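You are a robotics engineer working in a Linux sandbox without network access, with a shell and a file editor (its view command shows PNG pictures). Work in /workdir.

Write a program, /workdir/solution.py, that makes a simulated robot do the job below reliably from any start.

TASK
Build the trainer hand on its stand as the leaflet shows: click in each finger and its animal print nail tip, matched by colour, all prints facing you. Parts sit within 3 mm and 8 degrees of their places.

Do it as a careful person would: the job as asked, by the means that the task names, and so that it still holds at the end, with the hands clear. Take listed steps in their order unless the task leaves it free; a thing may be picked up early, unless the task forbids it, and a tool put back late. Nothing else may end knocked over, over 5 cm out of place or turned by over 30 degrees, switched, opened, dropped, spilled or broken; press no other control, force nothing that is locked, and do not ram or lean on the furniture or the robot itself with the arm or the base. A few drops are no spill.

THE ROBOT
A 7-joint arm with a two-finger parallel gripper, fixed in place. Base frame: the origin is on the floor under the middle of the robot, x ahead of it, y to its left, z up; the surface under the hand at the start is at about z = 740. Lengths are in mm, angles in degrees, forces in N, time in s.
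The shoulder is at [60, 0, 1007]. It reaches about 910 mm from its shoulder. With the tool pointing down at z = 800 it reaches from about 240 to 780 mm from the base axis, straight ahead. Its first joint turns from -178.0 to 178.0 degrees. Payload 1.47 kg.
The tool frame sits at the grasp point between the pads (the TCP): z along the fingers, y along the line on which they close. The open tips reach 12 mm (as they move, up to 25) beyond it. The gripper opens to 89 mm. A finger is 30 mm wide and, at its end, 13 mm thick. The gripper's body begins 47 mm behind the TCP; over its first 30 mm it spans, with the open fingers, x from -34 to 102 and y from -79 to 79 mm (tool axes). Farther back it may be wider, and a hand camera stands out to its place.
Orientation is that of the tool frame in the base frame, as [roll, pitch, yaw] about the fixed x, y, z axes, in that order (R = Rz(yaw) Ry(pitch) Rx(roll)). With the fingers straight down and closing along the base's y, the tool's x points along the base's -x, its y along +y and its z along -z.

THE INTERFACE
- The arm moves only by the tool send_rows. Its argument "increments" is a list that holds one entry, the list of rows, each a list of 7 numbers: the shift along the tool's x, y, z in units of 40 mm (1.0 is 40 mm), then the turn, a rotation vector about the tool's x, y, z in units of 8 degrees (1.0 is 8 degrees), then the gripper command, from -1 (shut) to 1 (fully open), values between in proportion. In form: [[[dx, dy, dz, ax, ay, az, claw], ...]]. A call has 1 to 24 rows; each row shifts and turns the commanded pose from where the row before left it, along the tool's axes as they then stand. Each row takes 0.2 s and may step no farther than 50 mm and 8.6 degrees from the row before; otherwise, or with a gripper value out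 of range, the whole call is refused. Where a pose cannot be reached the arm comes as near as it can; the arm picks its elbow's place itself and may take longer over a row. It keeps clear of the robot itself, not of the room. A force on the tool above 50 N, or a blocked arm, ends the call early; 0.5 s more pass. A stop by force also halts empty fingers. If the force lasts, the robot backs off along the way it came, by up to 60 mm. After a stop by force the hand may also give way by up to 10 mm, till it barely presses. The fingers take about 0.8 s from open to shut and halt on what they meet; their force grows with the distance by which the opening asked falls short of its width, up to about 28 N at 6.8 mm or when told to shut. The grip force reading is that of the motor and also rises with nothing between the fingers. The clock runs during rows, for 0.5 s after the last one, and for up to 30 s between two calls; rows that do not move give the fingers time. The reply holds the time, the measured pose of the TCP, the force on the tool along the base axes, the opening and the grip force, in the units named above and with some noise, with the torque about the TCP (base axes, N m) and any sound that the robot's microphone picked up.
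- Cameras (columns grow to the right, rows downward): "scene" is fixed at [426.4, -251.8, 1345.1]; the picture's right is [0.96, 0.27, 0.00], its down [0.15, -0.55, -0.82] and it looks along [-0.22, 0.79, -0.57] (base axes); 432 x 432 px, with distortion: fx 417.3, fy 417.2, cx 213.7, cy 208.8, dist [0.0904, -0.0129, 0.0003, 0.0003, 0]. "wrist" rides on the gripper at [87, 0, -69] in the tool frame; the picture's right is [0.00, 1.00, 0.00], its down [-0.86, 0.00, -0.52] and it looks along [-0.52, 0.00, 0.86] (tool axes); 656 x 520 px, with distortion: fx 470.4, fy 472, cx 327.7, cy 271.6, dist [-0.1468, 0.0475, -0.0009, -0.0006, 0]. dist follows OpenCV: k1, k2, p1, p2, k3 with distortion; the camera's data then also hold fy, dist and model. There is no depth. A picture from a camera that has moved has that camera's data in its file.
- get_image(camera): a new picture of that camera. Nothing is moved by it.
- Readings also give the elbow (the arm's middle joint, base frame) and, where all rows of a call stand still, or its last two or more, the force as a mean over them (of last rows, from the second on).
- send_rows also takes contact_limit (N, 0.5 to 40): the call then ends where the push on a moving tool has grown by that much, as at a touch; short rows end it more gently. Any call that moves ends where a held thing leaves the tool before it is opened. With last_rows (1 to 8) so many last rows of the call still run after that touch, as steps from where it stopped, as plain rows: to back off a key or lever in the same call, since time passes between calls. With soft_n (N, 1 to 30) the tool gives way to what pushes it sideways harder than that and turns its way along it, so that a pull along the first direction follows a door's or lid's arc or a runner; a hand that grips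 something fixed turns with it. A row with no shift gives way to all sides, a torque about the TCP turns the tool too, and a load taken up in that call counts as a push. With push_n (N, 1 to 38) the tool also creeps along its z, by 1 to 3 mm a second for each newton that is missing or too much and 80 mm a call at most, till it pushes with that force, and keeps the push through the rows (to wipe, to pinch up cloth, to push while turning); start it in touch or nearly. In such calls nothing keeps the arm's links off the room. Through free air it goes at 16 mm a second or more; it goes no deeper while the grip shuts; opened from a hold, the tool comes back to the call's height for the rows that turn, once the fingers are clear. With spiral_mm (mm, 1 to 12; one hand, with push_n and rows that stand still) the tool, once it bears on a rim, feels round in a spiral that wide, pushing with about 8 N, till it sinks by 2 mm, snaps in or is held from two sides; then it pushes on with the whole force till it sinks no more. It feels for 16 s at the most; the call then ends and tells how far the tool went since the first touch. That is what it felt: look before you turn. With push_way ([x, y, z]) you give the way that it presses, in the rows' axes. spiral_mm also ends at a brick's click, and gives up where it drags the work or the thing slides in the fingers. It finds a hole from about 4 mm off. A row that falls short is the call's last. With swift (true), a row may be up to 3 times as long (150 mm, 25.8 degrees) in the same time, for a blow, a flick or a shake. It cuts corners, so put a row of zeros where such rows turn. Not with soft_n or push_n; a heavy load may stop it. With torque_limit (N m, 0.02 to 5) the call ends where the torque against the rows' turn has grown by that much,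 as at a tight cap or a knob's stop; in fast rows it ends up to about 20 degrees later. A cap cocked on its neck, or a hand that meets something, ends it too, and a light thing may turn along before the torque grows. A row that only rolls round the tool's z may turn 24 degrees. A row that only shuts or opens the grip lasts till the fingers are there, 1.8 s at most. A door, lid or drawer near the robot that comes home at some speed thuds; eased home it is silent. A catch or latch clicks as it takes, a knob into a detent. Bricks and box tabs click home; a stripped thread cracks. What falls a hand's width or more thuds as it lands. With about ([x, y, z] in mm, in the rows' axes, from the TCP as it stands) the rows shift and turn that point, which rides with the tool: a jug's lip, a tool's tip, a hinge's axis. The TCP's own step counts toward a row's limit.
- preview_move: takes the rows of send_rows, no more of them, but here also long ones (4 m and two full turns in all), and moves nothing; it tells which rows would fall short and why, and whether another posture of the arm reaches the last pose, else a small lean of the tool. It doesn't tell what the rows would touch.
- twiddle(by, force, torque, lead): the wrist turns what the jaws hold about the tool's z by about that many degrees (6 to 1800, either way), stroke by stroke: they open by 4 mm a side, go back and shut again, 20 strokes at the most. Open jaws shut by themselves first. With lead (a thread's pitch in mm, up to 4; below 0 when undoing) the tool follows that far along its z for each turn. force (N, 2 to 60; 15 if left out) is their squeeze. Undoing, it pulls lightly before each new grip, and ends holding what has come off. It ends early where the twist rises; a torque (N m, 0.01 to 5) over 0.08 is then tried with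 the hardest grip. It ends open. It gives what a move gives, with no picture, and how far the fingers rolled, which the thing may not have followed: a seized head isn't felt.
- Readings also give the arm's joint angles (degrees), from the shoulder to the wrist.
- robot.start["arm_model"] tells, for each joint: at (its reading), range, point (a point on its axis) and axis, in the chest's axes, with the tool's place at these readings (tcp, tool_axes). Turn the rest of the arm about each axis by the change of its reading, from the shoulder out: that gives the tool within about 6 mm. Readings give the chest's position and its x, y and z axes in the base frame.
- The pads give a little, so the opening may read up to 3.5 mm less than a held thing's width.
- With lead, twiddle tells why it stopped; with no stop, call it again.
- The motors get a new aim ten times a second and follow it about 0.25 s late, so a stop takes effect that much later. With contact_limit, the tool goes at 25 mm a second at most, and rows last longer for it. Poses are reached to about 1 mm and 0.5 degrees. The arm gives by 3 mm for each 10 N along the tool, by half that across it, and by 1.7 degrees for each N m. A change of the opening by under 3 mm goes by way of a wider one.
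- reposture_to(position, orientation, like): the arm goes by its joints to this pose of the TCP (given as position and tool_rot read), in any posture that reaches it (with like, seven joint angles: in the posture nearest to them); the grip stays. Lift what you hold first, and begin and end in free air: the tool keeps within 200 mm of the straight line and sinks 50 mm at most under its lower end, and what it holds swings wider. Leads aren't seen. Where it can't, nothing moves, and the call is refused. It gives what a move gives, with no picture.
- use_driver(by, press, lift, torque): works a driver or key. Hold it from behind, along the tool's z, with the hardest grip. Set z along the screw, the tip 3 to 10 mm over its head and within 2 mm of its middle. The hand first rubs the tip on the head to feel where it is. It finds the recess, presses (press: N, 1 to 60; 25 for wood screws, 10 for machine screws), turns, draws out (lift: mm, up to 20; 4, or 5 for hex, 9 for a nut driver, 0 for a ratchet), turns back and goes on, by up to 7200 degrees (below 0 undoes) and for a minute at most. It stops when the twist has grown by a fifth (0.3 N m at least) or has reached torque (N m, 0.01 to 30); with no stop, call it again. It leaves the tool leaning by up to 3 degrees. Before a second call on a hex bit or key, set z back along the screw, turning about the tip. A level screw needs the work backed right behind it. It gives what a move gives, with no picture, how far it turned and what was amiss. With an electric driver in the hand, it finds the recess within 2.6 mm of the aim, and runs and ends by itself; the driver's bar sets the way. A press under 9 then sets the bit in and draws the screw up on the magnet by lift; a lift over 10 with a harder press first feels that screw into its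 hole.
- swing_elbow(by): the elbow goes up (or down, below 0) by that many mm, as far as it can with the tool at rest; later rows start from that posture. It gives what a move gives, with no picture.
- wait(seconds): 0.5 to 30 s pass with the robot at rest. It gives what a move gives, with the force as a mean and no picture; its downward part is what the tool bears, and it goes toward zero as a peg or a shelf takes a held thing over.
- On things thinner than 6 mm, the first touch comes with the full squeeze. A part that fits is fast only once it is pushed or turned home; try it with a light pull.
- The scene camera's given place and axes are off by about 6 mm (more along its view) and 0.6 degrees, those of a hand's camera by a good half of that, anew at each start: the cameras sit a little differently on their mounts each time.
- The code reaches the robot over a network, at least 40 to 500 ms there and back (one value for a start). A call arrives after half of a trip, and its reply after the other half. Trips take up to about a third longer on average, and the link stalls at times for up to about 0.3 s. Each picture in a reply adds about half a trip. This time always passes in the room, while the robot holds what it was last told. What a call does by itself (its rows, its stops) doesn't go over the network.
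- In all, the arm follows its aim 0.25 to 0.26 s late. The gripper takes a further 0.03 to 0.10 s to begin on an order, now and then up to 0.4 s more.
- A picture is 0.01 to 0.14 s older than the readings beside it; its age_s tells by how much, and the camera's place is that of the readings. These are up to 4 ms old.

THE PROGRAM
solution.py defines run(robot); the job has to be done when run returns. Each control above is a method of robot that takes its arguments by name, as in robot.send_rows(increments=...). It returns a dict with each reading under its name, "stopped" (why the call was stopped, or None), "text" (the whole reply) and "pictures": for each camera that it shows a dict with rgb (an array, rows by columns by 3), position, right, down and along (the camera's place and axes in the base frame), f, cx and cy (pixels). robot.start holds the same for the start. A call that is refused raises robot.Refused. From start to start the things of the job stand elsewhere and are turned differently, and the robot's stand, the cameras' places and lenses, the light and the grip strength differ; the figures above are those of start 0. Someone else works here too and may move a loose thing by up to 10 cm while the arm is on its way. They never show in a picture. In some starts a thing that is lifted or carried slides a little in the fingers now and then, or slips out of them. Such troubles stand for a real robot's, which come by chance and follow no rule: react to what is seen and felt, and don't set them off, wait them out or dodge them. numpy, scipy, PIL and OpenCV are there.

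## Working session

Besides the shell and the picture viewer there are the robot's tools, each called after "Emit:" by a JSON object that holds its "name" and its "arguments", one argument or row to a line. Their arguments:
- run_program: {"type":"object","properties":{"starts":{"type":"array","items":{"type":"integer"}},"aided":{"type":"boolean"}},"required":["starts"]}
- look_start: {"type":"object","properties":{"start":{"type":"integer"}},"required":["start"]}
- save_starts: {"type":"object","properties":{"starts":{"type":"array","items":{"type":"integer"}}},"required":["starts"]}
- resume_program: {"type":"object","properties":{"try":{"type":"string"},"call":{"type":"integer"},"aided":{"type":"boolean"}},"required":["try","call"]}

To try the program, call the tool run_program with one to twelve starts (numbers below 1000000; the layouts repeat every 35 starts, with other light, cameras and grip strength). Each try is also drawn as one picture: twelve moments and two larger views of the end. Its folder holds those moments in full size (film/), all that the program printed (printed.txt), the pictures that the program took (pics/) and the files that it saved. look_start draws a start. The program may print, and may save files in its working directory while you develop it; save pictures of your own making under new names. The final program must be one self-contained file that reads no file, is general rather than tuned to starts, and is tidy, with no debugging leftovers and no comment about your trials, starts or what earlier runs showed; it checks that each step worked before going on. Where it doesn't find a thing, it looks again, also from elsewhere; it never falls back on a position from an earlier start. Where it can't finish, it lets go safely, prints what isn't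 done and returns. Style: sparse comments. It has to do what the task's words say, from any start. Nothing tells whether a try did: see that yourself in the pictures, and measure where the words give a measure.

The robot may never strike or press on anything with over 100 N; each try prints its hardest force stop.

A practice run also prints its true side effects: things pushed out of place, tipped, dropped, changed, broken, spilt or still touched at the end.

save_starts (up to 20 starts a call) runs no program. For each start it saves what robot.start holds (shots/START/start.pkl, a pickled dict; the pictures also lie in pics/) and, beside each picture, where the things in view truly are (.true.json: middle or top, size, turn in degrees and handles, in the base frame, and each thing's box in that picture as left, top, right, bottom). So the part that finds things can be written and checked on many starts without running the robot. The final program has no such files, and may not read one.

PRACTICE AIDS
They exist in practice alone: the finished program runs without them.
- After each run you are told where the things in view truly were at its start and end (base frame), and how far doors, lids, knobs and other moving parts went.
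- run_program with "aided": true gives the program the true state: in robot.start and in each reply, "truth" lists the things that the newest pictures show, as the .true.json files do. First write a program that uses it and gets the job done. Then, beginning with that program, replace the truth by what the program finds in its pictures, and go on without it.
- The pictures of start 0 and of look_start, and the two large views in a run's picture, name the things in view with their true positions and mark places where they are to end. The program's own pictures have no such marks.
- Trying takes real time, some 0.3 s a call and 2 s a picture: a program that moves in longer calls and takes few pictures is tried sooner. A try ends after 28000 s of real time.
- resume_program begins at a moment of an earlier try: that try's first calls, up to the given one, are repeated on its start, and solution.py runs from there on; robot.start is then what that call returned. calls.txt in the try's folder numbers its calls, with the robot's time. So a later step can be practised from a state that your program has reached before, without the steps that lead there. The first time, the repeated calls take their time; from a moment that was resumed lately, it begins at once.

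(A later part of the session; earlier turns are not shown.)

```bash
cd /workdir/dev; ls -la . src; wc -l src/*.py; cat src/a_geometry.py src/b_models.py
```

```text
.:
total 7216
drwxr-xr-x 4 agent agent    4096 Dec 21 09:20 .
drwxr-xr-x 7 agent agent    4096 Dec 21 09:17 ..
drwxr-xr-x 2 agent agent    4096 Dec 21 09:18 __pycache__
-rw-r--r-- 1 agent agent    8448 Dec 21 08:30 arm.py
-rw-r--r-- 1 agent agent    3191 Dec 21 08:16 base.py
-rw-r--r-- 1 agent agent     503 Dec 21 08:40 body.pkl
-rwxr-xr-x 1 agent agent      51 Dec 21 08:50 build.sh
-rw-r--r-- 1 agent agent    1531 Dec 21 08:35 cal.pkl
-rw-r--r-- 1 agent agent    1904 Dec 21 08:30 collect.py
-rw-r--r-- 1 agent agent    1098 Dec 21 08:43 exp1.py
-rw-r--r-- 1 agent agent    3835 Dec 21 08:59 exp2.py
-rw-r--r-- 1 agent agent    1093 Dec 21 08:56 exp3.py
-rw-r--r-- 1 agent agent    2312 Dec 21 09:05 exp4.py
-rw-r--r-- 1 agent agent     502 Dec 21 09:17 exp5.py
-rw-r--r-- 1 agent agent    3549 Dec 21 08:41 fing.pkl
-rw-r--r-- 1 agent agent    3756 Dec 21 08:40 fit_fingers.py
-rw-r--r-- 1 agent agent    1707 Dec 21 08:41 fit_nail.py
-rw-r--r-- 1 agent agent    2278 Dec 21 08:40 fit_palm.py
-rw-r--r-- 1 agent agent    3555 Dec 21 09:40 harness.py
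-rw-r--r-- 1 agent agent    5802 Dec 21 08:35 joint.py
-rw-r--r-- 1 agent agent 7219301 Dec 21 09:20 labels.pkl
-rw-r--r-- 1 agent agent     769 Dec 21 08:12 layouts.py
-rw-r--r-- 1 agent agent   48263 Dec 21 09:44 lib.py
-rw-r--r-- 1 agent agent     571 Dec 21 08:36 mont.py
-rw-r--r-- 1 agent agent    2197 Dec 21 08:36 shape.py
drwxr-xr-x 2 agent agent    4096 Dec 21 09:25 src
-rw-r--r-- 1 agent agent    6421 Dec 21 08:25 vis.py

src:
total 64
drwxr-xr-x 2 agent agent  4096 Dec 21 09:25 .
drwxr-xr-x 4 agent agent  4096 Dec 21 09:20 ..
-rw-r--r-- 1 agent agent  2113 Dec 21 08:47 a_geometry.py
-rw-r--r-- 1 agent agent 11434 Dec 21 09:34 b_models.py
-rw-r--r-- 1 agent agent 14306 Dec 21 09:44 c_vision.py
-rw-r--r-- 1 agent agent 11817 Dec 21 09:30 d_arm.py
-rw-r--r-- 1 agent agent  8593 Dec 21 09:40 e_bench.py
   91 src/a_geometry.py
  231 src/b_models.py
  257 src/c_vision.py
  259 src/d_arm.py
  153 src/e_bench.py
  991 total
"""Builds the trainer hand: palm onto the stand, five fingers, five nail tips.

Part frames: x runs from the thumb to the little finger, the prints face -y, z is up.
"""
import cv2
import numpy as np
from numpy.linalg import inv, norm
from scipy.spatial import cKDTree
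from scipy.spatial.transform import Rotation

TABLE = 740.0
X, Y, UP = np.eye(3)
CORNERS = np.array([[x, y, z] for x in (-1, 1) for y in (-1, 1) for z in (-1, 1)], float)


class Trouble(Exception):
    """A step that could not be done."""


# ---------------------------------------------------------------- geometry

def unit(v):
    return v / (norm(v, axis=-1, keepdims=True) + 1e-12)


def pose(p=(0, 0, 0), R=np.eye(3)):
    T = np.eye(4)
    T[:3, :3], T[:3, 3] = R, p
    return T


def turn(axis, degrees):
    return cv2.Rodrigues(np.radians(degrees) * np.asarray(axis, float))[0]


def turn_of(R):
    return Rotation.from_matrix(R[:3, :3]).as_rotvec(degrees=True)


def twist(x):
    return pose(x[:3], turn(x[3:], 1))


def untwist(T):
    return np.r_[T[:3, 3], turn_of(T)]


def apply(T, points):
    return np.asarray(points) @ T[:3, :3].T + T[:3, 3]


def shifted(T, by):
    return pose(T[:3, 3] + by, T[:3, :3])


def upright(p, yaw):
    return pose(p, turn(UP, yaw))


def heading(degrees):
    return turn(UP, degrees)[:, 0]


def bearing(v):
    return float(np.degrees(np.arctan2(v[1], v[0])))


def wrap(degrees):
    return (degrees + 180) % 360 - 180


def angle(A, B):
    return norm(turn_of(A[:3, :3].T @ B[:3, :3]))


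def distance(A, B):
    return norm(A[:3, 3] - B[:3, 3])


def between(A, B, step=40, turn_step=8):
    shift, spin = B[:3, 3] - A[:3, 3], turn_of(A[:3, :3].T @ B[:3, :3])
    n = int(max(norm(shift) / step, norm(spin) / turn_step) - 1e-6) + 1
    return [pose(A[:3, 3] + shift * t, A[:3, :3] @ turn(spin, t)) for t in np.arange(1, n + 1) / n]


def box_cloud(low, high, step):
    axes = [np.linspace(a, b, int((b - a) / step) + 2) for a, b in zip(low, high)]
    grid = np.stack(np.meshgrid(*axes), -1).reshape(-1, 3)
    return grid[(np.isclose(grid, low) | np.isclose(grid, high)).any(1)]


# ---------------------------------------------------------------- the kit's shapes

YELLOW, WHITE, ORANGE, GREEN, PINK, SKIN, GREY, DARK, HOLE, HAND, TOP, OTHER, UNKNOWN = range(13)
FINGER_NAMES = ["thumb", "index finger", "middle finger", "ring finger", "little finger"]
PRINT_NAMES = ["leopard", "zebra", "tiger", "snake", "cheetah"]

STAND_TOP, STAND_PEG = 18.0, 43.0
SOCKETS = np.array([[-62.2, 0, 83.7], [-33.1, 0, 121], [-11, 0, 124], [11.1, 0, 121], [33.2, 0, 118]])
SOCKET_RADII = [11.3, 10.2, 10.4, 10.2, 9.7]
# height, middle, half width and half thickness
PALM_BODY = [(0, 0, 29.5, 21.5), (10, -0.5, 27.8, 20.5), (20, -1.5, 29.1, 19.8), (30, -3, 30.9, 19.3),
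             (40, -2.2, 35.2, 18.7), (55, -0.7, 40.3, 17.7), (70, 0, 43.4, 16), (85, 0, 44.9, 13.9),
             (104, 0, 44.6, 9.1)]

FINGER_PEG, BAND, DOME, LEDGE, NAIL_BED, SLOT_Y = 13.0, 6.1, 9.2, 17.6, -2.7, -4.2
FINGER_LENGTHS = [50.5, 65.6, 73.3, 67.2, 50.7]
BAND_RADII = [11.3, 10.1, 10.2, 10.0, 9.4]
# middle line and radius at equal steps from the band to the dome
FINGER_BENDS = [[-1.2, -3.4, -5.5, -7.7, -9.1, -9.4, -9.4, -9.4, -9.4],
                [-0.2, -1.5, -2.4, -3.6, -4.4, -4.7, -4.7, -4.7, -4.7],
                [0.0, -0.2, -0.5, -0.6, -0.8, -0.9, -0.9, -0.9, -0.9],
                [0.3, 0.6, 1.0, 1.4, 1.7, 1.9, 1.9, 1.9, 1.9],
                [1.4, 2.8, 4.4, 6.2, 7.3, 7.5, 7.5, 7.5, 7.5]]
FINGER_RADII = [[11.1, 11.0, 11.3, 10.7, 9.6, 9.0, 8.9, 8.7, 8.5],
                [10.2, 9.7, 10.3, 9.9, 9.2, 8.9, 8.8, 8.6, 8.1],
                [10.2, 10.0, 10.3, 9.9, 9.2, 9.0, 8.8, 8.6, 8.1],
                [9.7, 9.6, 10.0, 9.5, 8.9, 8.9, 8.7, 8.6, 8.1],
                [9.2, 9.7, 9.8, 9.1, 9.1, 8.9, 8.8, 8.6, 8.3]]

NAIL_LENGTH, NAIL_TAB = 29.1, 7.0
NAIL_WIDTHS = [(0, 6.1), (2.9, 6.7), (7.3, 6.9), (13.1, 6.9), (18.1, 6.8), (22.2, 6.3), (25.4, 5.0),
               (27.7, 3.2), (28.8, 1.5), (NAIL_LENGTH, 0.5)]
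HOLDER_TOP = 20.0
FINGER_HOLDER, TIP_HOLDER = (112, 24), (85.3, 20)
FINGER_PITCH, TIP_PITCH = 44.5, 35.5


class Mesh:
    """Triangles with a material each; 'plain' ones hide things but give no edges to match."""

    def __init__(self):
        self.V, self.F = np.zeros((0, 3)), np.zeros((0, 3), int)
        self.material, self.plain = np.zeros(0, int), np.zeros(0, bool)

    def loft(self, rings, material, plain=False):
        k, n = np.shape(rings)[:2]
        row = len(self.V) + np.arange(k - 1)[:, None] * n
        a, b = row + np.arange(n), row + (np.arange(n) + 1) % n
        faces = np.stack([np.stack([a, b, b + n], -1), np.stack([a, b + n, a + n], -1)], 2)
        self.V = np.vstack([self.V, np.reshape(rings, (-1, 3))])
        self.F = np.vstack([self.F, faces.reshape(-1, 3)])
        self.material = np.r_[self.material, np.repeat(np.broadcast_to(material, k - 1), 2 * n)]
        self.plain = np.r_[self.plain, np.repeat(np.broadcast_to(plain, k - 1), 2 * n)]
        return self

    def block(self, x, y, a, b, low, high, material, plain=False):
        sizes = [(low, 0), (low, 1), (high, 1), (high, 0)]
        return self.loft([oblong(x, y, z, a * s, b * s, 4) for z, s in sizes], material, plain)

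    def done(self, crease=40):
        _, first, index = np.unique(np.round(self.V, 4) + 0.0, axis=0, return_index=True, return_inverse=True)
        F = first[index.ravel()][self.F]
        N = np.cross(self.V[F[:, 1]] - self.V[F[:, 0]], self.V[F[:, 2]] - self.V[F[:, 0]])
        real = norm(N, axis=1) > 1e-7
        self.F, self.material, self.plain = F[real], self.material[real], self.plain[real]
        self.N, self.area = unit(N[real]), norm(N[real], axis=1) / 2
        edges = np.sort(np.stack([self.F, np.roll(self.F, -1, 1)], -1).reshape(-1, 2), 1)
        order = np.lexsort(edges.T)
        edges, face = edges[order], order // 3
        pair = np.flatnonzero((edges[1:] == edges[:-1]).all(1))
        pair = pair[~self.plain[face[pair]] & ~self.plain[face[pair + 1]]]
        self.edges, self.sides = edges[pair], np.stack([face[pair], face[pair + 1]], 1)
        a, b = self.sides.T
        bent = (self.N[a] * self.N[b]).sum(1) < np.cos(np.radians(crease))
        self.sharp = bent | (self.material[a] != self.material[b])
        self.middle = (self.V.min(0) + self.V.max(0)) / 2
        self.radius = norm(self.V - self.middle, axis=1).max()
        return self

    def samples(self, n):
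        """Points spread over the surface, and their faces."""
        total = np.cumsum(self.area)
        face = np.searchsorted(total, (np.arange(n) + 0.5) / n * total[-1])
        weights = np.random.default_rng(0).dirichlet(np.ones(3), n)
        return (self.V[self.F[face]] * weights[..., None]).sum(1), face

    def facing(self, eye):
        return ((eye - self.V[self.F[:, 0]]) * self.N).sum(1) > 0

    def cast(self, to_camera, rays):
        """The first face that each ray (x/z, y/z) meets, and its depth."""
        face, depth = np.full(len(rays), -1), np.full(len(rays), np.inf)
        V = apply(to_camera, self.V)
        f = np.flatnonzero(self.facing(inv(to_camera)[:3, 3]) & (V[self.F, 2].min(1) > 5))
        if not len(f):
            return face, depth
        z = V[self.F[f], 2]
        corners = V[self.F[f], :2] / z[..., None]
        low, high = corners.min(1), corners.max(1)
        near = np.flatnonzero(((rays >= low.min(0)) & (rays <= high.max(0))).all(1))
        x, y = rays[near, :1], rays[near, 1:]
        i, j = np.nonzero((x >= low[:, 0]) & (x <= high[:, 0]) & (y >= low[:, 1]) & (y <= high[:, 1]))
        i = near[i]
        d = corners[j] - rays[i, None]
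        a, b = np.roll(d, -1, 1), np.roll(d, -2, 1)
        w = a[..., 0] * b[..., 1] - a[..., 1] * b[..., 0]
        w = w / (w.sum(1, keepdims=True) + 1e-30)
        inside = (w >= -1e-9).all(1) & (w.sum(1) > 0.5)
        i, j = i[inside], j[inside]
        hit = 1 / (w[inside] / z[j]).sum(1)
        order = np.argsort(-hit)
        face[i[order]], depth[i[order]] = f[j[order]], hit[order]
        return face, depth


def oval(x, y, z, a, b, n=32, power=1.0):
    t = (np.arange(n) + 0.5) * 2 * np.pi / n
    c, s = np.cos(t), np.sin(t)
    return np.stack([x + a * np.sign(c) * abs(c) ** power, y + b * np.sign(s) * abs(s) ** power, np.full(n, z)], 1)


def circle(x, z, r, n=32):
    return oval(x, 0, z, r, r, n)


def oblong(x, y, z, a, b, n=32):
    return oval(x, y, z, a, b, n, 0)


def stand_mesh():
    disc = [circle(0, z, r, 64) for z, r in ((0, 60), (STAND_TOP - 2, 60), (STAND_TOP, 58), (STAND_TOP, 0))]
    peg = [(STAND_TOP, 9.15, 5.4), (STAND_PEG - 2, 9.15, 5.4), (STAND_PEG, 6.85, 3.1), (STAND_PEG, 0, 0)]
    return Mesh().loft(disc, DARK).loft([oblong(0, 0, *ring, 4) for ring in peg], GREY).done(47)


def palm_mesh():
    body = [(0, 0, 0, 0)] + PALM_BODY + [(PALM_BODY[-1][0], 0, 0, 0)]
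    mesh = Mesh().loft([oval(x, 0, z, a, b, power=0.77) for z, x, a, b in body], SKIN)
    slant = turn(Y, -52.7)
    mesh.loft([circle(0, 0, r) @ slant.T + [x, 0, z] for x, z, r in ((-28, 41.2, 16.5), (-62, 67.1, 12))], SKIN, True)
    for colour, ((x, _, z), r) in enumerate(zip(SOCKETS, SOCKET_RADII)):
        low = z - 21 if colour == YELLOW else 92
        rings = [circle(x, low, 0), circle(x, low, r), circle(x, z - 6.8, r), circle(x, z, r),
                 oblong(x, 0, z, 6.15, 4.9), oblong(x, 0, z - 1, 5.15, 3.9), oblong(x, 0, z - 2, 5.15, 3.9),
                 oblong(x, 0, z - 13, 5.15, 3.9), oblong(x, 0, z - 13, 0, 0)]
        mesh.loft(rings, [SKIN, SKIN, colour, SKIN, SKIN, HOLE, HOLE, HOLE], [False] * 6 + [True] * 2)
    return mesh.done()


def slot_of(colour):
    return np.array([FINGER_BENDS[colour][-1], SLOT_Y, FINGER_LENGTHS[colour] - LEDGE])


def finger_mesh(colour):
    slot, top = slot_of(colour), FINGER_LENGTHS[colour] - DOME
    knots = np.linspace(BAND, top, 9)
    rings = [oblong(0, 0, z, a, b) for z, a, b in
             ((-FINGER_PEG, 0, 0), (-FINGER_PEG, 3.5, 2.4), (1 - FINGER_PEG, 4.5, 3.4), (0, 4.5, 3.4))]
    rings += [circle(0, z, BAND_RADII[colour]) for z in (0, BAND)]
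    below = [(z, 1) for z in np.r_[knots[knots < slot[2] - 1], slot[2]]]
    above = [(z, 1) for z in (slot[2], (slot[2] + top) / 2)]
    above += [(top + DOME * np.sin(a), np.cos(a)) for a in np.linspace(0, np.pi / 2, 7)]
    for k, (z, scale) in enumerate(below + above):
        r = scale * np.interp(z, knots, FINGER_RADII[colour])
        rings.append(oval(np.interp(z, knots, FINGER_BENDS[colour]), 0, z, r, 0.98 * r))
        if k >= len(below):
            rings[-1][:, 1] = np.maximum(rings[-1][:, 1], NAIL_BED)
    materials = [GREY, GREY, GREY, SKIN, colour, colour] + [SKIN] * (len(rings) - 7)
    mouth = [oblong(slot[0], slot[1], slot[2] + 0.02, a, b, 4) for a, b in ((3.7, 1.25), (0, 0))]
    under = oblong(slot[0], slot[1], slot[2], 3.7, 1.25, 4)
    return Mesh().loft(rings, materials).loft([under] + mouth, HOLE).done()


def nail_mesh(colour):
    rings = []
    for z, half in NAIL_WIDTHS:
        x = np.linspace(-half, half, 9)
        y = -1.94 + 3.07 * (x / 7) ** 2 + 0.2 * (z / NAIL_LENGTH) ** 2
        rings.append(np.c_[np.r_[x, x[::-1]], np.r_[y, y[::-1] + 0.9], np.full(18, z)])
    rings = [(rings[0] + rings[0][::-1]) / 2] + rings + [(rings[-1] + rings[-1][::-1]) / 2]
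    return Mesh().loft(rings, colour).block(0, 0, 3.25, 1.0, -NAIL_TAB, 4, GREY).done(170)


def holder_mesh(size):
    return Mesh().block(0, 0, *size, 0, HOLDER_TOP, DARK).done()


class Thing:
    """A part with its pose T, in the base frame or, while it is held, in the tool frame."""

    def __init__(self, name, mesh, colour=None, rolls=(), stands=True):
        self.name, self.mesh, self.colour = name, mesh, colour
        self.T, self.held, self.base, self.views = None, False, None, []
        self.points = mesh.samples(int(np.clip(mesh.area.sum() / 10, 200, 2500)))[0]
        self.main = np.bincount(mesh.material, mesh.area).argmax()
        self.rests = [np.eye(4)] * stands + [self.lying(roll) for roll in rolls]
        self.probes = self.make_probes()

    def lying(self, roll):
        centre = self.points.mean(0)
        turns = [turn(X, pitch) @ turn(UP, roll) for pitch in range(70, 111)]
        R = min(turns, key=lambda R: ((centre - self.mesh.V) @ R[2]).max())
        return pose([0, 0, -(self.mesh.V @ R[2]).min()], R)

    def make_probes(self, n=150):
        """Points, normals and materials: of the body, of its coloured marks, and of a halo round it."""
        rng = np.random.default_rng(1)
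        P, face = self.mesh.samples(8000)
        N, material, tree = self.mesh.N[face], self.mesh.material[face], cKDTree(P)
        bare = tree.query(P + 8 * N)[0] > 6.5
        groups = [bare & (material == self.main), bare & (material < SKIN) & (material != self.main)]
        groups = [rng.permutation(np.flatnonzero(g))[:n] for g in groups if g.any()]
        out = unit(rng.normal(size=(5 * n, 3)))
        around = self.mesh.middle + 1.5 * (rng.permutation(P)[:5 * n] - self.mesh.middle) + self.mesh.radius * out
        away, nearest = tree.query(around)
        halo = np.flatnonzero(away > 0.3 * self.mesh.radius)
        out = unit(around - P[nearest])[halo]
        return [(P[g], N[g], material[g]) for g in groups] + [(P[nearest[halo]] + 3.5 * out, out, None)]

    @property
    def middle(self):
        return apply(self.T, self.mesh.middle)

    @property
    def cloud(self):
        return apply(self.T, self.points)

    @property
    def standing(self):
        return self.T[2, 2] > 0.9
```

```bash
cd /workdir/dev; cat src/c_vision.py
```

```text
# ---------------------------------------------------------------- pictures

CAMERA = pose([86.8, 0, -69.5], turn(Y, -31.16) @ turn(UP, 90))


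def looking(target, azimuth, elevation, away):
    """The tool pose from which the wrist camera looks at the target."""
    along = heading(azimuth) * np.cos(np.radians(elevation)) - UP * np.sin(np.radians(elevation))
    right = heading(azimuth + 90)
    return pose(target - along * away, np.stack([right, np.cross(along, right), along], 1)) @ inv(CAMERA)


def label_pixels(rgb, tint):
    """Each pixel's material, judged against the table's colour, and that colour (log R/G, log B/G, log G)."""
    log = np.log(cv2.GaussianBlur(rgb.astype(np.float32), (0, 0), 0.8) + 3)
    F = np.dstack([log[..., 0] - log[..., 1], log[..., 2] - log[..., 1], log[..., 1]])
    some = F[::4, ::4].reshape(-1, 3)
    if tint is None:
        tint = np.median(some[some[:, 0] + 0.2 * some[:, 1] < -0.04], 0)
    for _ in range(3):
        table = some[(abs((some - tint) @ [1, 0.2, 0]) < 0.05) & (abs(some[:, 1] - tint[1]) < 0.25)]
        tint = np.median(table, 0) if len(table) > 500 else tint
    a, blue, light = np.moveaxis(F - tint, -1, 0)
    red = a + 0.2 * blue
    neutral = (red > 0) & (red < 0.27) & (blue > -0.06)
    rules = [(TOP, (abs(red) < 0.06) & (abs(blue) < 0.22)), (GREEN, (red < -0.1) & (blue < -0.08)),
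             (WHITE, neutral & (light > -0.5)), (DARK, neutral), (PINK, (red > 0.45) & (blue > 0.17)),
             (ORANGE, a > 0.54), (YELLOW, (a > 0.2) & (blue < -0.28)), (SKIN, (red > 0.27) & (blue < 0.2))]
    return np.select([hit for _, hit in rules], [label for label, _ in rules], OTHER).astype(np.uint8), tint


class View:
    """A picture of the wrist camera; mount is the error of that camera's given place."""

    def __init__(self, picture, opening, mount, tint=None):
        axes = np.stack([picture["right"], picture["down"], picture["along"]], 1)
        self.given = pose(picture["position"], Rotation.from_matrix(axes).as_matrix())
        self.tool, self.opening, self.mount = self.given @ inv(CAMERA), opening, mount
        self.f = np.array([picture["f"], picture.get("fy", picture["f"])])
        self.centre = np.array([picture["cx"], picture["cy"]])
        self.dist = np.array(picture.get("dist", np.zeros(5)), float)
        self.rgb = picture["rgb"]
        self.size = np.array(self.rgb.shape[1::-1])
        self.hand = jaws_mesh(opening)
        self.labels, self.tint = label_pixels(self.rgb, tint)

    @property
    def image(self):
        """The picture with the table's brightness at 100 and the shadows opened up."""
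        return 200 * np.sqrt(cv2.GaussianBlur(self.rgb.astype(np.float32), (0, 0), 0.6) / np.exp(self.tint[2]))

    @property
    def T(self):
        return self.given @ self.mount

    def pixels(self, points):
        """Pixels of points given in the camera's frame."""
        x, y = np.moveaxis(points[..., :2] / np.maximum(points[..., 2:], 1), -1, 0)
        r = np.minimum(x * x + y * y, 1.5)
        k1, k2, p1, p2, k3 = self.dist.tolist()
        gain = 1 + r * (k1 + r * (k2 + r * k3))
        u = x * gain + 2 * p1 * x * y + p2 * (r + 2 * x * x)
        v = y * gain + p1 * (r + 2 * y * y) + 2 * p2 * x * y
        return np.stack([u, v], -1) * self.f + self.centre

    def project(self, points):
        return self.pixels(apply(inv(self.T), points))

    def inside(self, uv, margin=4):
        return ((uv > margin) & (uv < self.size - 1 - margin)).all(-1)

    def parent(self, thing):
        """The frame that the thing's pose is given in, seen from the camera."""
        return inv(self.T) @ self.tool if thing.held else inv(self.T)

    def silhouette(self, points, margin):
        mask = np.zeros(self.labels.shape, np.uint8)
        if points[:, 2].max() > 20:
            hull = cv2.convexHull(np.clip(self.pixels(points), -3000, 3000).astype(np.int32))
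            cv2.fillConvexPoly(mask, hull, 1)
            cv2.polylines(mask, [hull], True, 1, 2 * margin)
        return mask > 0

    def unexplained(self, things):
        """The labels, but for those of the jaws and of the given things."""
        labels = self.labels.copy()
        for box in self.hand.V.reshape(-1, 16, 3):
            labels[self.silhouette(apply(inv(self.T) @ self.tool, box), 5)] = UNKNOWN
        for thing in things:
            own = np.isin(self.labels, (DARK, WHITE)) if thing.main == DARK else self.labels != TOP
            labels[own & self.silhouette(apply(self.parent(thing) @ thing.T, thing.mesh.V), 2)] = UNKNOWN
        return labels

    def read(self, labels, points):
        """The labels at points given in the camera's frame."""
        uv = self.pixels(points)
        seen = self.inside(uv, 0) & (points[..., 2] > 20)
        uv = (uv * seen[..., None] + 0.5).astype(int)
        return np.where(seen, labels[uv[..., 1], uv[..., 0]], UNKNOWN)

    def cast(self, things, rays):
        """Depth, material and normal of what each ray meets first; material -1 is the background."""
        depth, material, normal = np.full(len(rays), np.inf), np.full(len(rays), -1), np.zeros((len(rays), 3))
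        bodies = [(t.mesh, self.parent(t) @ t.T) for t in things] + [(self.hand, inv(self.T) @ self.tool)]
        directions = unit(np.c_[rays, np.ones(len(rays))])
        for mesh, T in bodies:
            middle = apply(T, mesh.middle)
            if norm(np.cross(directions, middle), axis=1).min(initial=np.inf) > mesh.radius:
                continue
            face, z = mesh.cast(T, rays)
            first = z < depth
            depth[first], material[first] = z[first], mesh.material[face[first]]
            normal[first] = mesh.N[face[first]] @ T[:3, :3].T
        return depth, material, normal


def outline(view, thing, others, step):
    """Points on the thing's visible edges: in the camera's frame, as pixels, their normals, the materials beside them."""
    mesh, T = thing.mesh, view.parent(thing) @ thing.T
    front = mesh.facing(inv(T)[:3, 3])[mesh.sides]
    edges = mesh.edges[(front[:, 0] != front[:, 1]) | (mesh.sharp & front[:, 0])]
    A, B = apply(T, mesh.V[edges[:, 0]]), apply(T, mesh.V[edges[:, 1]])
    length = np.minimum(norm(view.pixels(A) - view.pixels(B), axis=1), 1000) + 1e-9
    total = np.cumsum(length)
    at = np.arange(step / 2, total[-1], step)
    k = np.searchsorted(total, at)
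    P = B[k] + ((total[k] - at) / length[k])[:, None] * (A - B)[k]
    uv = view.pixels(P)
    normal = unit(view.pixels(P + 0.01 * (B - A)[k]) - uv)[:, ::-1] * [1, -1]
    ok = view.inside(uv) & (P[:, 2] > 20)
    P, uv, normal = P[ok], uv[ok], normal[ok]
    rays = P[:, :2] / P[:, 2:] + np.array([-0.3, 0.3, -2, 2])[:, None, None] * normal / view.f
    depth, material, N = view.cast([thing] + [t for t in others if t is not thing], rays.reshape(-1, 2))
    depth, material, N = depth.reshape(4, -1), material.reshape(4, -1), N.reshape(4, -1, 3)
    ok = (depth[:2].max(0) > P[:, 2] - 0.6) & (depth[:2].min(0) > P[:, 2] - 3) & (material[:2] == material[2:]).all(0)
    ok &= (material[0] != material[1]) | ((N[2] * N[3]).sum(1) < 0.8) | (abs(np.diff(np.minimum(depth[:2], 1e4), axis=0))[0] > 15)
    ok &= apply(view.T, P)[:, 2] > TABLE - 1.5
    return P[ok], uv[ok], normal[ok], material[:2, ok]


def find_edges(view, image, uv, normal, materials, reach):
    """How far along its normal each outline point finds an edge of the right colours, and how clear that is."""
    s = np.arange(-reach - 3, reach + 3.01, 0.5)
    line = (uv[:, None] + s[:, None] * normal[:, None]).astype(np.float32)
    along = (normal[:, ::-1] * [1, -1])[:, None].astype(np.float32)
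    profile = np.mean([cv2.remap(image, line + k * along, None, cv2.INTER_CUBIC, borderMode=cv2.BORDER_REPLICATE)
                       for k in (-1, 0, 1)], 0)
    slope = norm(profile[:, 7:-5] - profile[:, 5:-7], axis=2)
    labels = cv2.remap(view.labels, line, None, cv2.INTER_NEAREST, borderMode=cv2.BORDER_REPLICATE)
    sides = []
    for own, other, starts in ((0, 1, (0, 2)), (1, 0, (10, 12))):
        own, other = materials[own, :, None], materials[other, :, None]
        fits = np.where(own < 0, (labels != other) & ((labels != DARK) | (other != HAND)), (labels == own) | (own > DARK))
        fits |= (own == GREY) & ((labels == WHITE) | (labels == DARK)) | (own == DARK) & (labels == WHITE)
        sides.append(np.any([fits[:, k:k + slope.shape[1]] for k in starts], 0))
    s, gate = s[6:-6], 0.2 + 0.8 * (sides[0] & sides[1])
    peak = np.zeros(slope.shape, bool)
    peak[:, 1:-1] = (slope[:, 1:-1] >= slope[:, 2:]) & (slope[:, 1:-1] > slope[:, :-2])
    score = np.sqrt(slope) * peak * gate * np.exp(-0.7 * (s / reach) ** 2)
    i, k = np.arange(len(uv)), np.clip(score.argmax(1), 1, len(s) - 2)
    a, b, c = slope[i, k - 1], slope[i, k], slope[i, k + 1]
    offset = s[k] + np.clip(0.25 * (a - c) / np.minimum(a - 2 * b + c, -1e-6), -0.5, 0.5)
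    return offset, np.clip((b - 2.5) / 8, 0, 1) * gate[i, k] * (score[i, k] > 0)


def refine(targets, others, reaches=(8, 5, 3, 2, 2), mount_doubt=None):
    """Fits (thing, views, doubt) targets to the edges in their views; returns the shares of edges found.

    Doubt is the spread of a thing's present pose: three shifts and three turns about its middle.
    With mount_doubt, the camera's mount is fitted along with them.
    """
    mount, calibrate = targets[0][1][0].mount, mount_doubt is not None
    spread = np.concatenate([doubt for _, _, doubt in targets] + [mount_doubt if calibrate else np.full(6, 1e-6)])
    moved = np.r_[np.zeros(6 * len(targets)), untwist(mount) if calibrate else np.zeros(6)]
    images = {id(view): view.image for _, views, _ in targets for view in views}
    for reach in reaches:
        rows = [np.zeros((0, len(moved) + 3))]
        for n, (thing, views, _) in enumerate(targets):
            for view in views:
                P, uv, normal, materials = outline(view, thing, others, 3 if reach < 4 else 5)
                if not len(P):
                    continue
                offset, weight = find_edges(view, images[id(view)], uv, normal, materials, reach + 0.5)
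                g = np.stack([((view.pixels(P + 0.01 * e) - uv) * normal).sum(1) * 100 for e in np.eye(3)], 1)
                parent, J = view.parent(thing), np.zeros((len(P), len(moved)))
                J[:, 6 * n:6 * n + 3] = g @ parent[:3, :3]
                J[:, 6 * n + 3:6 * n + 6] = np.radians(np.cross(P - apply(parent, thing.middle), g) @ parent[:3, :3])
                J[:, -6:] = -np.c_[g, np.radians(np.cross(P, g))]
                rows.append(np.c_[J, offset, weight, np.full(len(P), n)])
        rows = np.vstack(rows)
        J, (offset, weight, owner), step = rows[:, :-3], rows[:, -3:].T, np.zeros(len(moved))
        for _ in range(6):
            w = 0.3 * weight / (1 + ((offset - J @ step) / max(reach / 3, 0.7)) ** 2) ** 2
            step = np.linalg.solve(J.T @ (J * w[:, None]) + np.diag(spread ** -2.0), J.T @ (w * offset) - moved / spread ** 2)
        moved += step
        for (thing, _, _), x in zip(targets, step.reshape(-1, 6)):
            thing.T = pose(thing.middle) @ twist(x) @ pose(-thing.middle) @ thing.T
        mount[:] = mount @ twist(step[-6:])
    found = (weight > 0.3) & (abs(offset - J @ step) < 1.2)
    return [found[owner == n].sum() / max((owner == n).sum(), 30) for n in range(len(targets))]


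def likeness(thing, poses, sights, n=None):
    """How well the colours in (view, labels) sights bear out each pose, from 0 to 1; n limits the points."""
    score = np.ones(len(poses))
    for k, (P, N, material) in enumerate(thing.probes):
        halo, rise = material is None, N @ poses[0, 2, :3]
        use = np.flatnonzero((abs(rise) < 0.4 if halo else rise > -0.2) | (n is None))[:n and n * (1 + halo)]
        P, N, hits, total = P[use].astype(np.float32), N[use].astype(np.float32), 0, 0
        for view, labels in sights:
            T = (view.parent(thing) @ poses).astype(np.float32)
            turned = T[:, :3, :3].transpose(0, 2, 1)
            points = P @ turned + T[:, None, :3, 3]
            facing = -np.einsum("ijk,ijk->ij", N @ turned, points) / np.sqrt(np.einsum("ijk,ijk->ij", points, points))
            found = view.read(labels, points)
            seen = (found != UNKNOWN) & (abs(facing) < 0.16 if halo else facing > 0.25)
            hits += (seen & (found != thing.main if halo else found == material[use])).sum(1)
            total += seen.sum(1)
        share = hits / (total + 0.03 * len(P) + 0.5)
        score *= share ** 2 if k == 0 or halo else 0.1 + 0.9 * np.minimum(1.5 * share, 1)
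    return score


def uprights(x):
    """Poses on the table for rows of x, y and yaw."""
    T = np.tile(np.eye(4), (len(x), 1, 1))
    T[:, :3, :3] = Rotation.from_euler("z", x[:, 2:], degrees=True).as_matrix()
    T[:, :2, 3], T[:, 2, 3] = x[:, :2], TABLE
    return T


def search(thing, rest, spots, sights):
    """The best few poses of the thing in that resting pose, with its middle over one of the spots."""
    core = apply(rest, thing.points.mean(0))
    rest = shifted(rest, core * [-1, -1, 0])
    points = np.c_[spots, np.full(len(spots), TABLE + core[2])]
    found = np.array([view.read(labels, apply(inv(view.T), points)) for view, labels in sights])
    likely = spots[(found == thing.main).sum(0) > 0.4 * (found != UNKNOWN).sum(0)]
    if not len(likely):
        return []
    spots = spots[cKDTree(likely).query(spots, distance_upper_bound=15)[0] < 15] if thing.mesh.radius > 60 else likely
    yaws = np.arange(0, 360, 15.0)
    x = np.c_[np.repeat(spots, len(yaws), 0), np.tile(yaws, len(spots))]
    for n, keep in ((10, 1500), (40, 60), (None, 60)):
        parts = np.array_split(x, len(x) // 5000 + 1)
        score = np.concatenate([likeness(thing, uprights(part) @ rest, sights, n) for part in parts])
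        x = x[np.argsort(-score)[:keep]]
    best = []
    while len(x) and len(best) < 2:
        top, x = x[0], x[(norm(x[:, :2] - x[0, :2], axis=1) > 15) | (abs(wrap(x[:, 2] - x[0, 2])) > 40)]
        for step in (3, 2, 1.5, 1):
            near = top + (np.mgrid[-1:2, -1:2, -1:2].reshape(3, -1).T * [step, step, 2.5 * step])
            top = near[likeness(thing, uprights(near) @ rest, sights).argmax()]
        best.append(uprights(top[None])[0] @ rest)
    return best
```

```bash
cd /workdir/dev; cat src/d_arm.py
```

```text
# ---------------------------------------------------------------- the arm

OPEN = 89.0


def tip_reach(opening):
    """How far the jaws' tips lie beyond the TCP."""
    return np.sqrt(55 ** 2 - (opening / 2 - 9) ** 2) - 29.8


def hand_boxes(opening):
    """Middles and half sizes of boxes round the hand, in the tool frame; the first four are the jaws."""
    y, z = max(opening, 0) / 2, tip_reach(opening)
    boxes = []
    for a, b in (([-15, y, z - 40], [15, y + 13, z]), ([-19, y, z - 50], [19, y + 24, z - 28]),
                 ([-19, 0, -75], [19, max(y + 35, 58), z - 45])):
        boxes += [(a, b), ([a[0], -b[1], a[2]], [b[0], -a[1], b[2]])]
    boxes += [([-33, -52, -80], [33, 52, -47]), ([-40, -56, -175], [40, 56, -80]), ([70, -18, -105], [110, 18, -62]),
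              ([30, -10, -125], [80, 10, -85]), ([-58, -25, -125], [-30, 25, -76])]
    boxes = np.array(boxes, float)
    return boxes.mean(1), (boxes[:, 1] - boxes[:, 0]) / 2


def jaws_mesh(opening):
    """The jaws as they look: a pad on a plate, with a rib and a link behind it."""
    mesh, y, z = Mesh(), max(opening, 0) / 2 + 0.3, tip_reach(opening)
    for side in (-1, 1):
        mesh.block(0, side * (y + 1.1), 14.7, 1.1, z - 40, z - 1.0, HAND)
        mesh.block(0, side * (y + 4.8), 15.3, 2.6, z - 18, z - 1.45, HAND)
        mesh.block(0, side * (y + 5.6), 15.6, 3.5, z - 40, z - 17.9, HAND, True)
        mesh.block(0, side * (y + 12), 19, 12, z - 50, z - 38, HAND, True)
    return mesh.done(170)


def hand_gap(T, opening, cloud):
    """The least distance of the hand from the table and from the cloud."""
    middle, half = hand_boxes(opening)
    gap = apply(T, middle[:, None] + half[:, None] * CORNERS)[..., 2].min() - TABLE
    P = (cloud - T[:3, 3]) @ T[:3, :3]
    P = P[((P > [-110, -130, -220]) & (P < [160, 130, 80])).all(1)]
    d = abs(P[:, None] - middle) - half
    return min(gap, (norm(np.maximum(d, 0), axis=2) + np.minimum(d.max(2), 0)).min(initial=50))


class Kinematics:
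    def __init__(self, start):
        model, chest, axes = start["arm_model"], np.array(start["chest position"]), np.array(start["chest axes"]).T
        self.at = np.radians(model["at"])
        self.low, self.high = np.radians(np.array(model["range"]) + [4, -4]).T
        self.low[3], self.high[3] = np.radians([30, 160])
        self.points, self.axes = np.array(model["point"]) @ axes.T + chest, unit(np.array(model["axis"]) @ axes.T)
        tool_axes = Rotation.from_matrix(axes @ np.array(model["tool_axes"]).T).as_matrix()
        self.tool = pose(axes @ model["tcp"] + chest, tool_axes)
        self.skew = np.cross(np.eye(3)[None], self.axes[:, None])
        self.shoulder = self.points[1]

    def forward(self, q):
        """The tool's pose, and a point and the direction of each joint's axis."""
        d = (q - self.at)[:, None, None]
        M = np.tile(np.eye(4), (7, 1, 1))
        M[:, :3, :3] += np.sin(d) * self.skew + (1 - np.cos(d)) * self.skew @ self.skew
        M[:, :3, 3] = self.points - (M[:, :3, :3] @ self.points[..., None])[..., 0]
        for i in range(1, 7):
            M[i] = M[i - 1] @ M[i]
        R = M[:, :3, :3]
        return M[6] @ self.tool, (R @ self.points[..., None])[..., 0] + M[:, :3, 3], (R @ self.axes[..., None])[..., 0]

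    def track(self, T, q, rounds=40, relax=4):
        """Joint angles near q that reach T, or None."""
        q = np.clip(q, self.low, self.high)
        for i in range(rounds):
            tool, points, axes = self.forward(q)
            error = np.r_[(T[:3, 3] - tool[:3, 3]) / 300, np.radians(turn_of(T[:3, :3] @ tool[:3, :3].T))]
            if error @ error < 1e-6 and i >= relax:
                return q
            J = np.vstack([np.cross(axes, tool[:3, 3] - points).T / 300, axes.T])
            pull = -q * [0, 0, 0.3, 0, 0.08, 0, 0] * (i < relax)
            for _ in range(2):
                step = pull + J.T @ np.linalg.solve(J @ J.T + 2e-4 * np.eye(6), error - J @ pull)
                free = ~(((q <= self.low) & (step < 0)) | ((q >= self.high) & (step > 0)))
                if free.all():
                    break
                J, pull = J * free, pull * free
            q = np.clip(q + step * min(1, 0.5 / (abs(step).max() + 1e-9)), self.low, self.high)
        return None

    def wrist(self, T):
        return T[:3, 3] - 247 * T[:3, 2] - self.shoulder

    def postures(self, T):
        """Easy postures that reach T, the easiest first."""
        if norm(self.wrist(T)) > 722:
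            return []
        azimuth = bearing(self.wrist(T))
        roll = wrap(azimuth - bearing(T[:3, 0] * (1 - T[2, 2]) + T[:3, 2] * T[2, 0]))
        rolls = [roll] + [roll - np.sign(roll) * 360] * int(abs(roll) > 130)
        found = [self.track(T, np.radians([azimuth, 23, 0, 97, 0, 52, r])) for r in rolls]
        return sorted((q for q in found if q is not None and self.strain(q) < 3), key=self.strain)

    @staticmethod
    def strain(q):
        d = np.degrees(q)
        over = np.maximum([(abs(d[6]) - 150) / 30, (50 - d[3]) / 20, (d[3] - 145) / 15], 0)
        return (d[2] / 50) ** 2 + (d[4] / 70) ** 2 + over @ over

    def drawn_in(self, T):
        """T, shifted towards or away from the shoulder until it is well within reach."""
        d = self.wrist(T)
        r = np.hypot(*d[:2])
        near, far = np.sqrt(max(340 ** 2 - d[2] ** 2, 200 ** 2)), np.sqrt(max(680 ** 2 - d[2] ** 2, 200 ** 2))
        return shifted(T, np.r_[d[:2], 0] / r * (np.clip(r, near, far) - r))

    def links_gap(self, q, cloud):
        """The least distance of the forearm and the wrist from the table and from the cloud."""
        T, points, axes = self.forward(q)
        top, gap = T[:3, 3] - 247 * T[:3, 2], 100
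        for a, b, r in ((points[5] - 330 * axes[4], points[5], 75), (points[5], top, 62),
                        (top, T[:3, 3] - 175 * T[:3, 2], 52)):
            P = cloud[cloud[:, 2] > min(a[2], b[2]) - r - 40] - a
            t = np.clip(P @ (b - a) / ((b - a) @ (b - a)), 0, 1)
            gap = min(gap, min(a[2], b[2]) - r - TABLE, norm(P - t[:, None] * (b - a), axis=1).min(initial=200) - r)
        return gap


class Arm:
    def __init__(self, robot):
        self.robot, self.kin, self.mount = robot, Kinematics(robot.start), np.eye(4)
        self.read(robot.start)
        self.take_aim()
        self.width, self.tint = OPEN, None

    def read(self, reply):
        self.reply, self.opening, self.q = reply, reply["opening"], np.radians(reply["joint angles"])
        self.T = pose(reply["position"], Rotation.from_euler("xyz", reply["tool_rot"], degrees=True).as_matrix())
        self.force = np.array(reply.get("mean force", reply["force"]))
        return reply

    def take_aim(self):
        self.aim = self.T.copy()

    def follow(self, path, **options):
        """Runs through the poses; False if the call was stopped or fell short."""
        for i in range(0, len(path), 24):
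            rows = []
            for T in path[i:i + 24]:
                step = untwist(inv(self.aim) @ T) / [40, 40, 40, 8, 8, 8]
                rows.append(step.tolist() + [float(np.clip(2 * self.width / OPEN - 1, -1, 1))])
                self.aim = T
            reply = self.read(self.robot.send_rows(increments=[rows], **options))
            if reply["stopped"] or any(key.startswith("out of reach") for key in reply):
                self.take_aim()
                return False
        if {"push_n", "soft_n"} & set(options):
            self.take_aim()
        return True

    def line(self, T, step=40, rest=0, **options):
        return self.follow(between(self.aim, T, step) + [T] * rest, **options)

    def settle(self, T, within=0.7, tries=4):
        """Goes to a near pose and corrects what the readings show."""
        self.line(T, 8, rest=1)
        for _ in range(tries):
            if distance(self.T, T) < within and angle(self.T, T) < 0.5:
                break
            self.aim = self.aim @ twist(0.7 * untwist(inv(self.aim) @ self.T))
            self.line(T, 8, rest=1)

    def stay(self, rows, **options):
        return self.follow([self.aim] * rows, **options)

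    def grip(self, width, rows=1):
        self.width = width
        self.stay(rows)

    def swing(self, T, q):
        try:
            turned = Rotation.from_matrix(T[:3, :3]).as_euler("xyz", degrees=True)
            self.read(self.robot.reposture_to(position=T[:3, 3].tolist(), orientation=turned.tolist(),
                                              like=np.degrees(q).tolist()))
        except self.robot.Refused:
            return False
        if self.reply["stopped"] or distance(self.T, T) > 3:
            self.take_aim()
            return False
        self.aim = T
        return True

    def gap(self, T, q, cloud, load):
        gap = min(hand_gap(T, max(self.opening, self.width), cloud), self.kin.links_gap(q, cloud))
        if load is not None:
            P = load.cloud[::4] @ T[:3, :3].T + T[:3, 3]
            near = cloud[norm(cloud - P.mean(0), axis=1) < load.mesh.radius + 50]
            gap = min(gap, P[:, 2].min() - TABLE, cKDTree(near).query(P)[0].min() - 2 if len(near) else 50)
        return gap

    def route(self, goal, cloud, load):
        """Legs to the goal that keep clear of the cloud: (pose, None) is straight, (pose, q) is by the joints."""
        kin, start = self.kin, self.aim
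        ends = kin.postures(goal)
        if not ends:
            return None
        first, last = self.gap(start, self.q, cloud, load), self.gap(goal, ends[0], cloud, load)

        def clear(T, q, margin):
            need = min(margin, first + 0.2 * distance(T, start), last + 0.2 * distance(T, goal)) - 3
            return self.gap(T, q, cloud, load) >= need

        def straight(A, B, q):
            for T in between(A, B, 20):
                q = kin.track(T, q, 12, 1)
                if q is None or not clear(T, q, 20):
                    return None
            return q

        def by_joints(q, end):
            steps = np.linspace(q, end, int(abs(end - q).max() / 0.06) + 2)[1:]
            return all(clear(kin.forward(s)[0], s, 35) for s in steps)

        low = min(start[2, 3], goal[2, 3])
        for lift in (0, 30, 60, 100, 150, 200, 260, 320):
            A, B = [kin.drawn_in(shifted(T, UP * (low + lift - T[2, 3]))) if low + lift > T[2, 3] + 1 else T
                    for T in (start, goal)]
            q = straight(start, A, self.q)
            if q is None:
                continue
            legs = [(A, None)] * (A is not start)
            if angle(A, B) < 50:
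                end = straight(A, B, q)
                end = None if end is None else straight(B, goal, end)
                if end is not None and kin.strain(end) < kin.strain(ends[0]) + 0.4:
                    return legs + [(B, None)] + [(goal, None)] * (B is not goal)
            for end in ends:
                above = kin.track(B, end)
                if above is not None and straight(B, goal, above) is not None and by_joints(q, above):
                    return legs + [(B, above)] + [(goal, None)] * (B is not goal)
        return None

    def travel(self, goal, cloud, load=None, rest=0):
        legs = self.route(goal, cloud, load)
        if legs is None:
            return False
        path = []
        for T, q in legs:
            if q is None:
                path += between(path[-1] if path else self.aim, T, 30 if load else 45)
                continue
            if (path and not self.follow(path)) or not self.swing(T, q):
                return False
            path = []
        path += [goal] * rest
        return not path or self.follow(path)

    def picture(self):
        view = View(self.robot.get_image(camera="wrist")["pictures"]["wrist"], self.opening, self.mount, self.tint)
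        self.tint = view.tint
        return view
```

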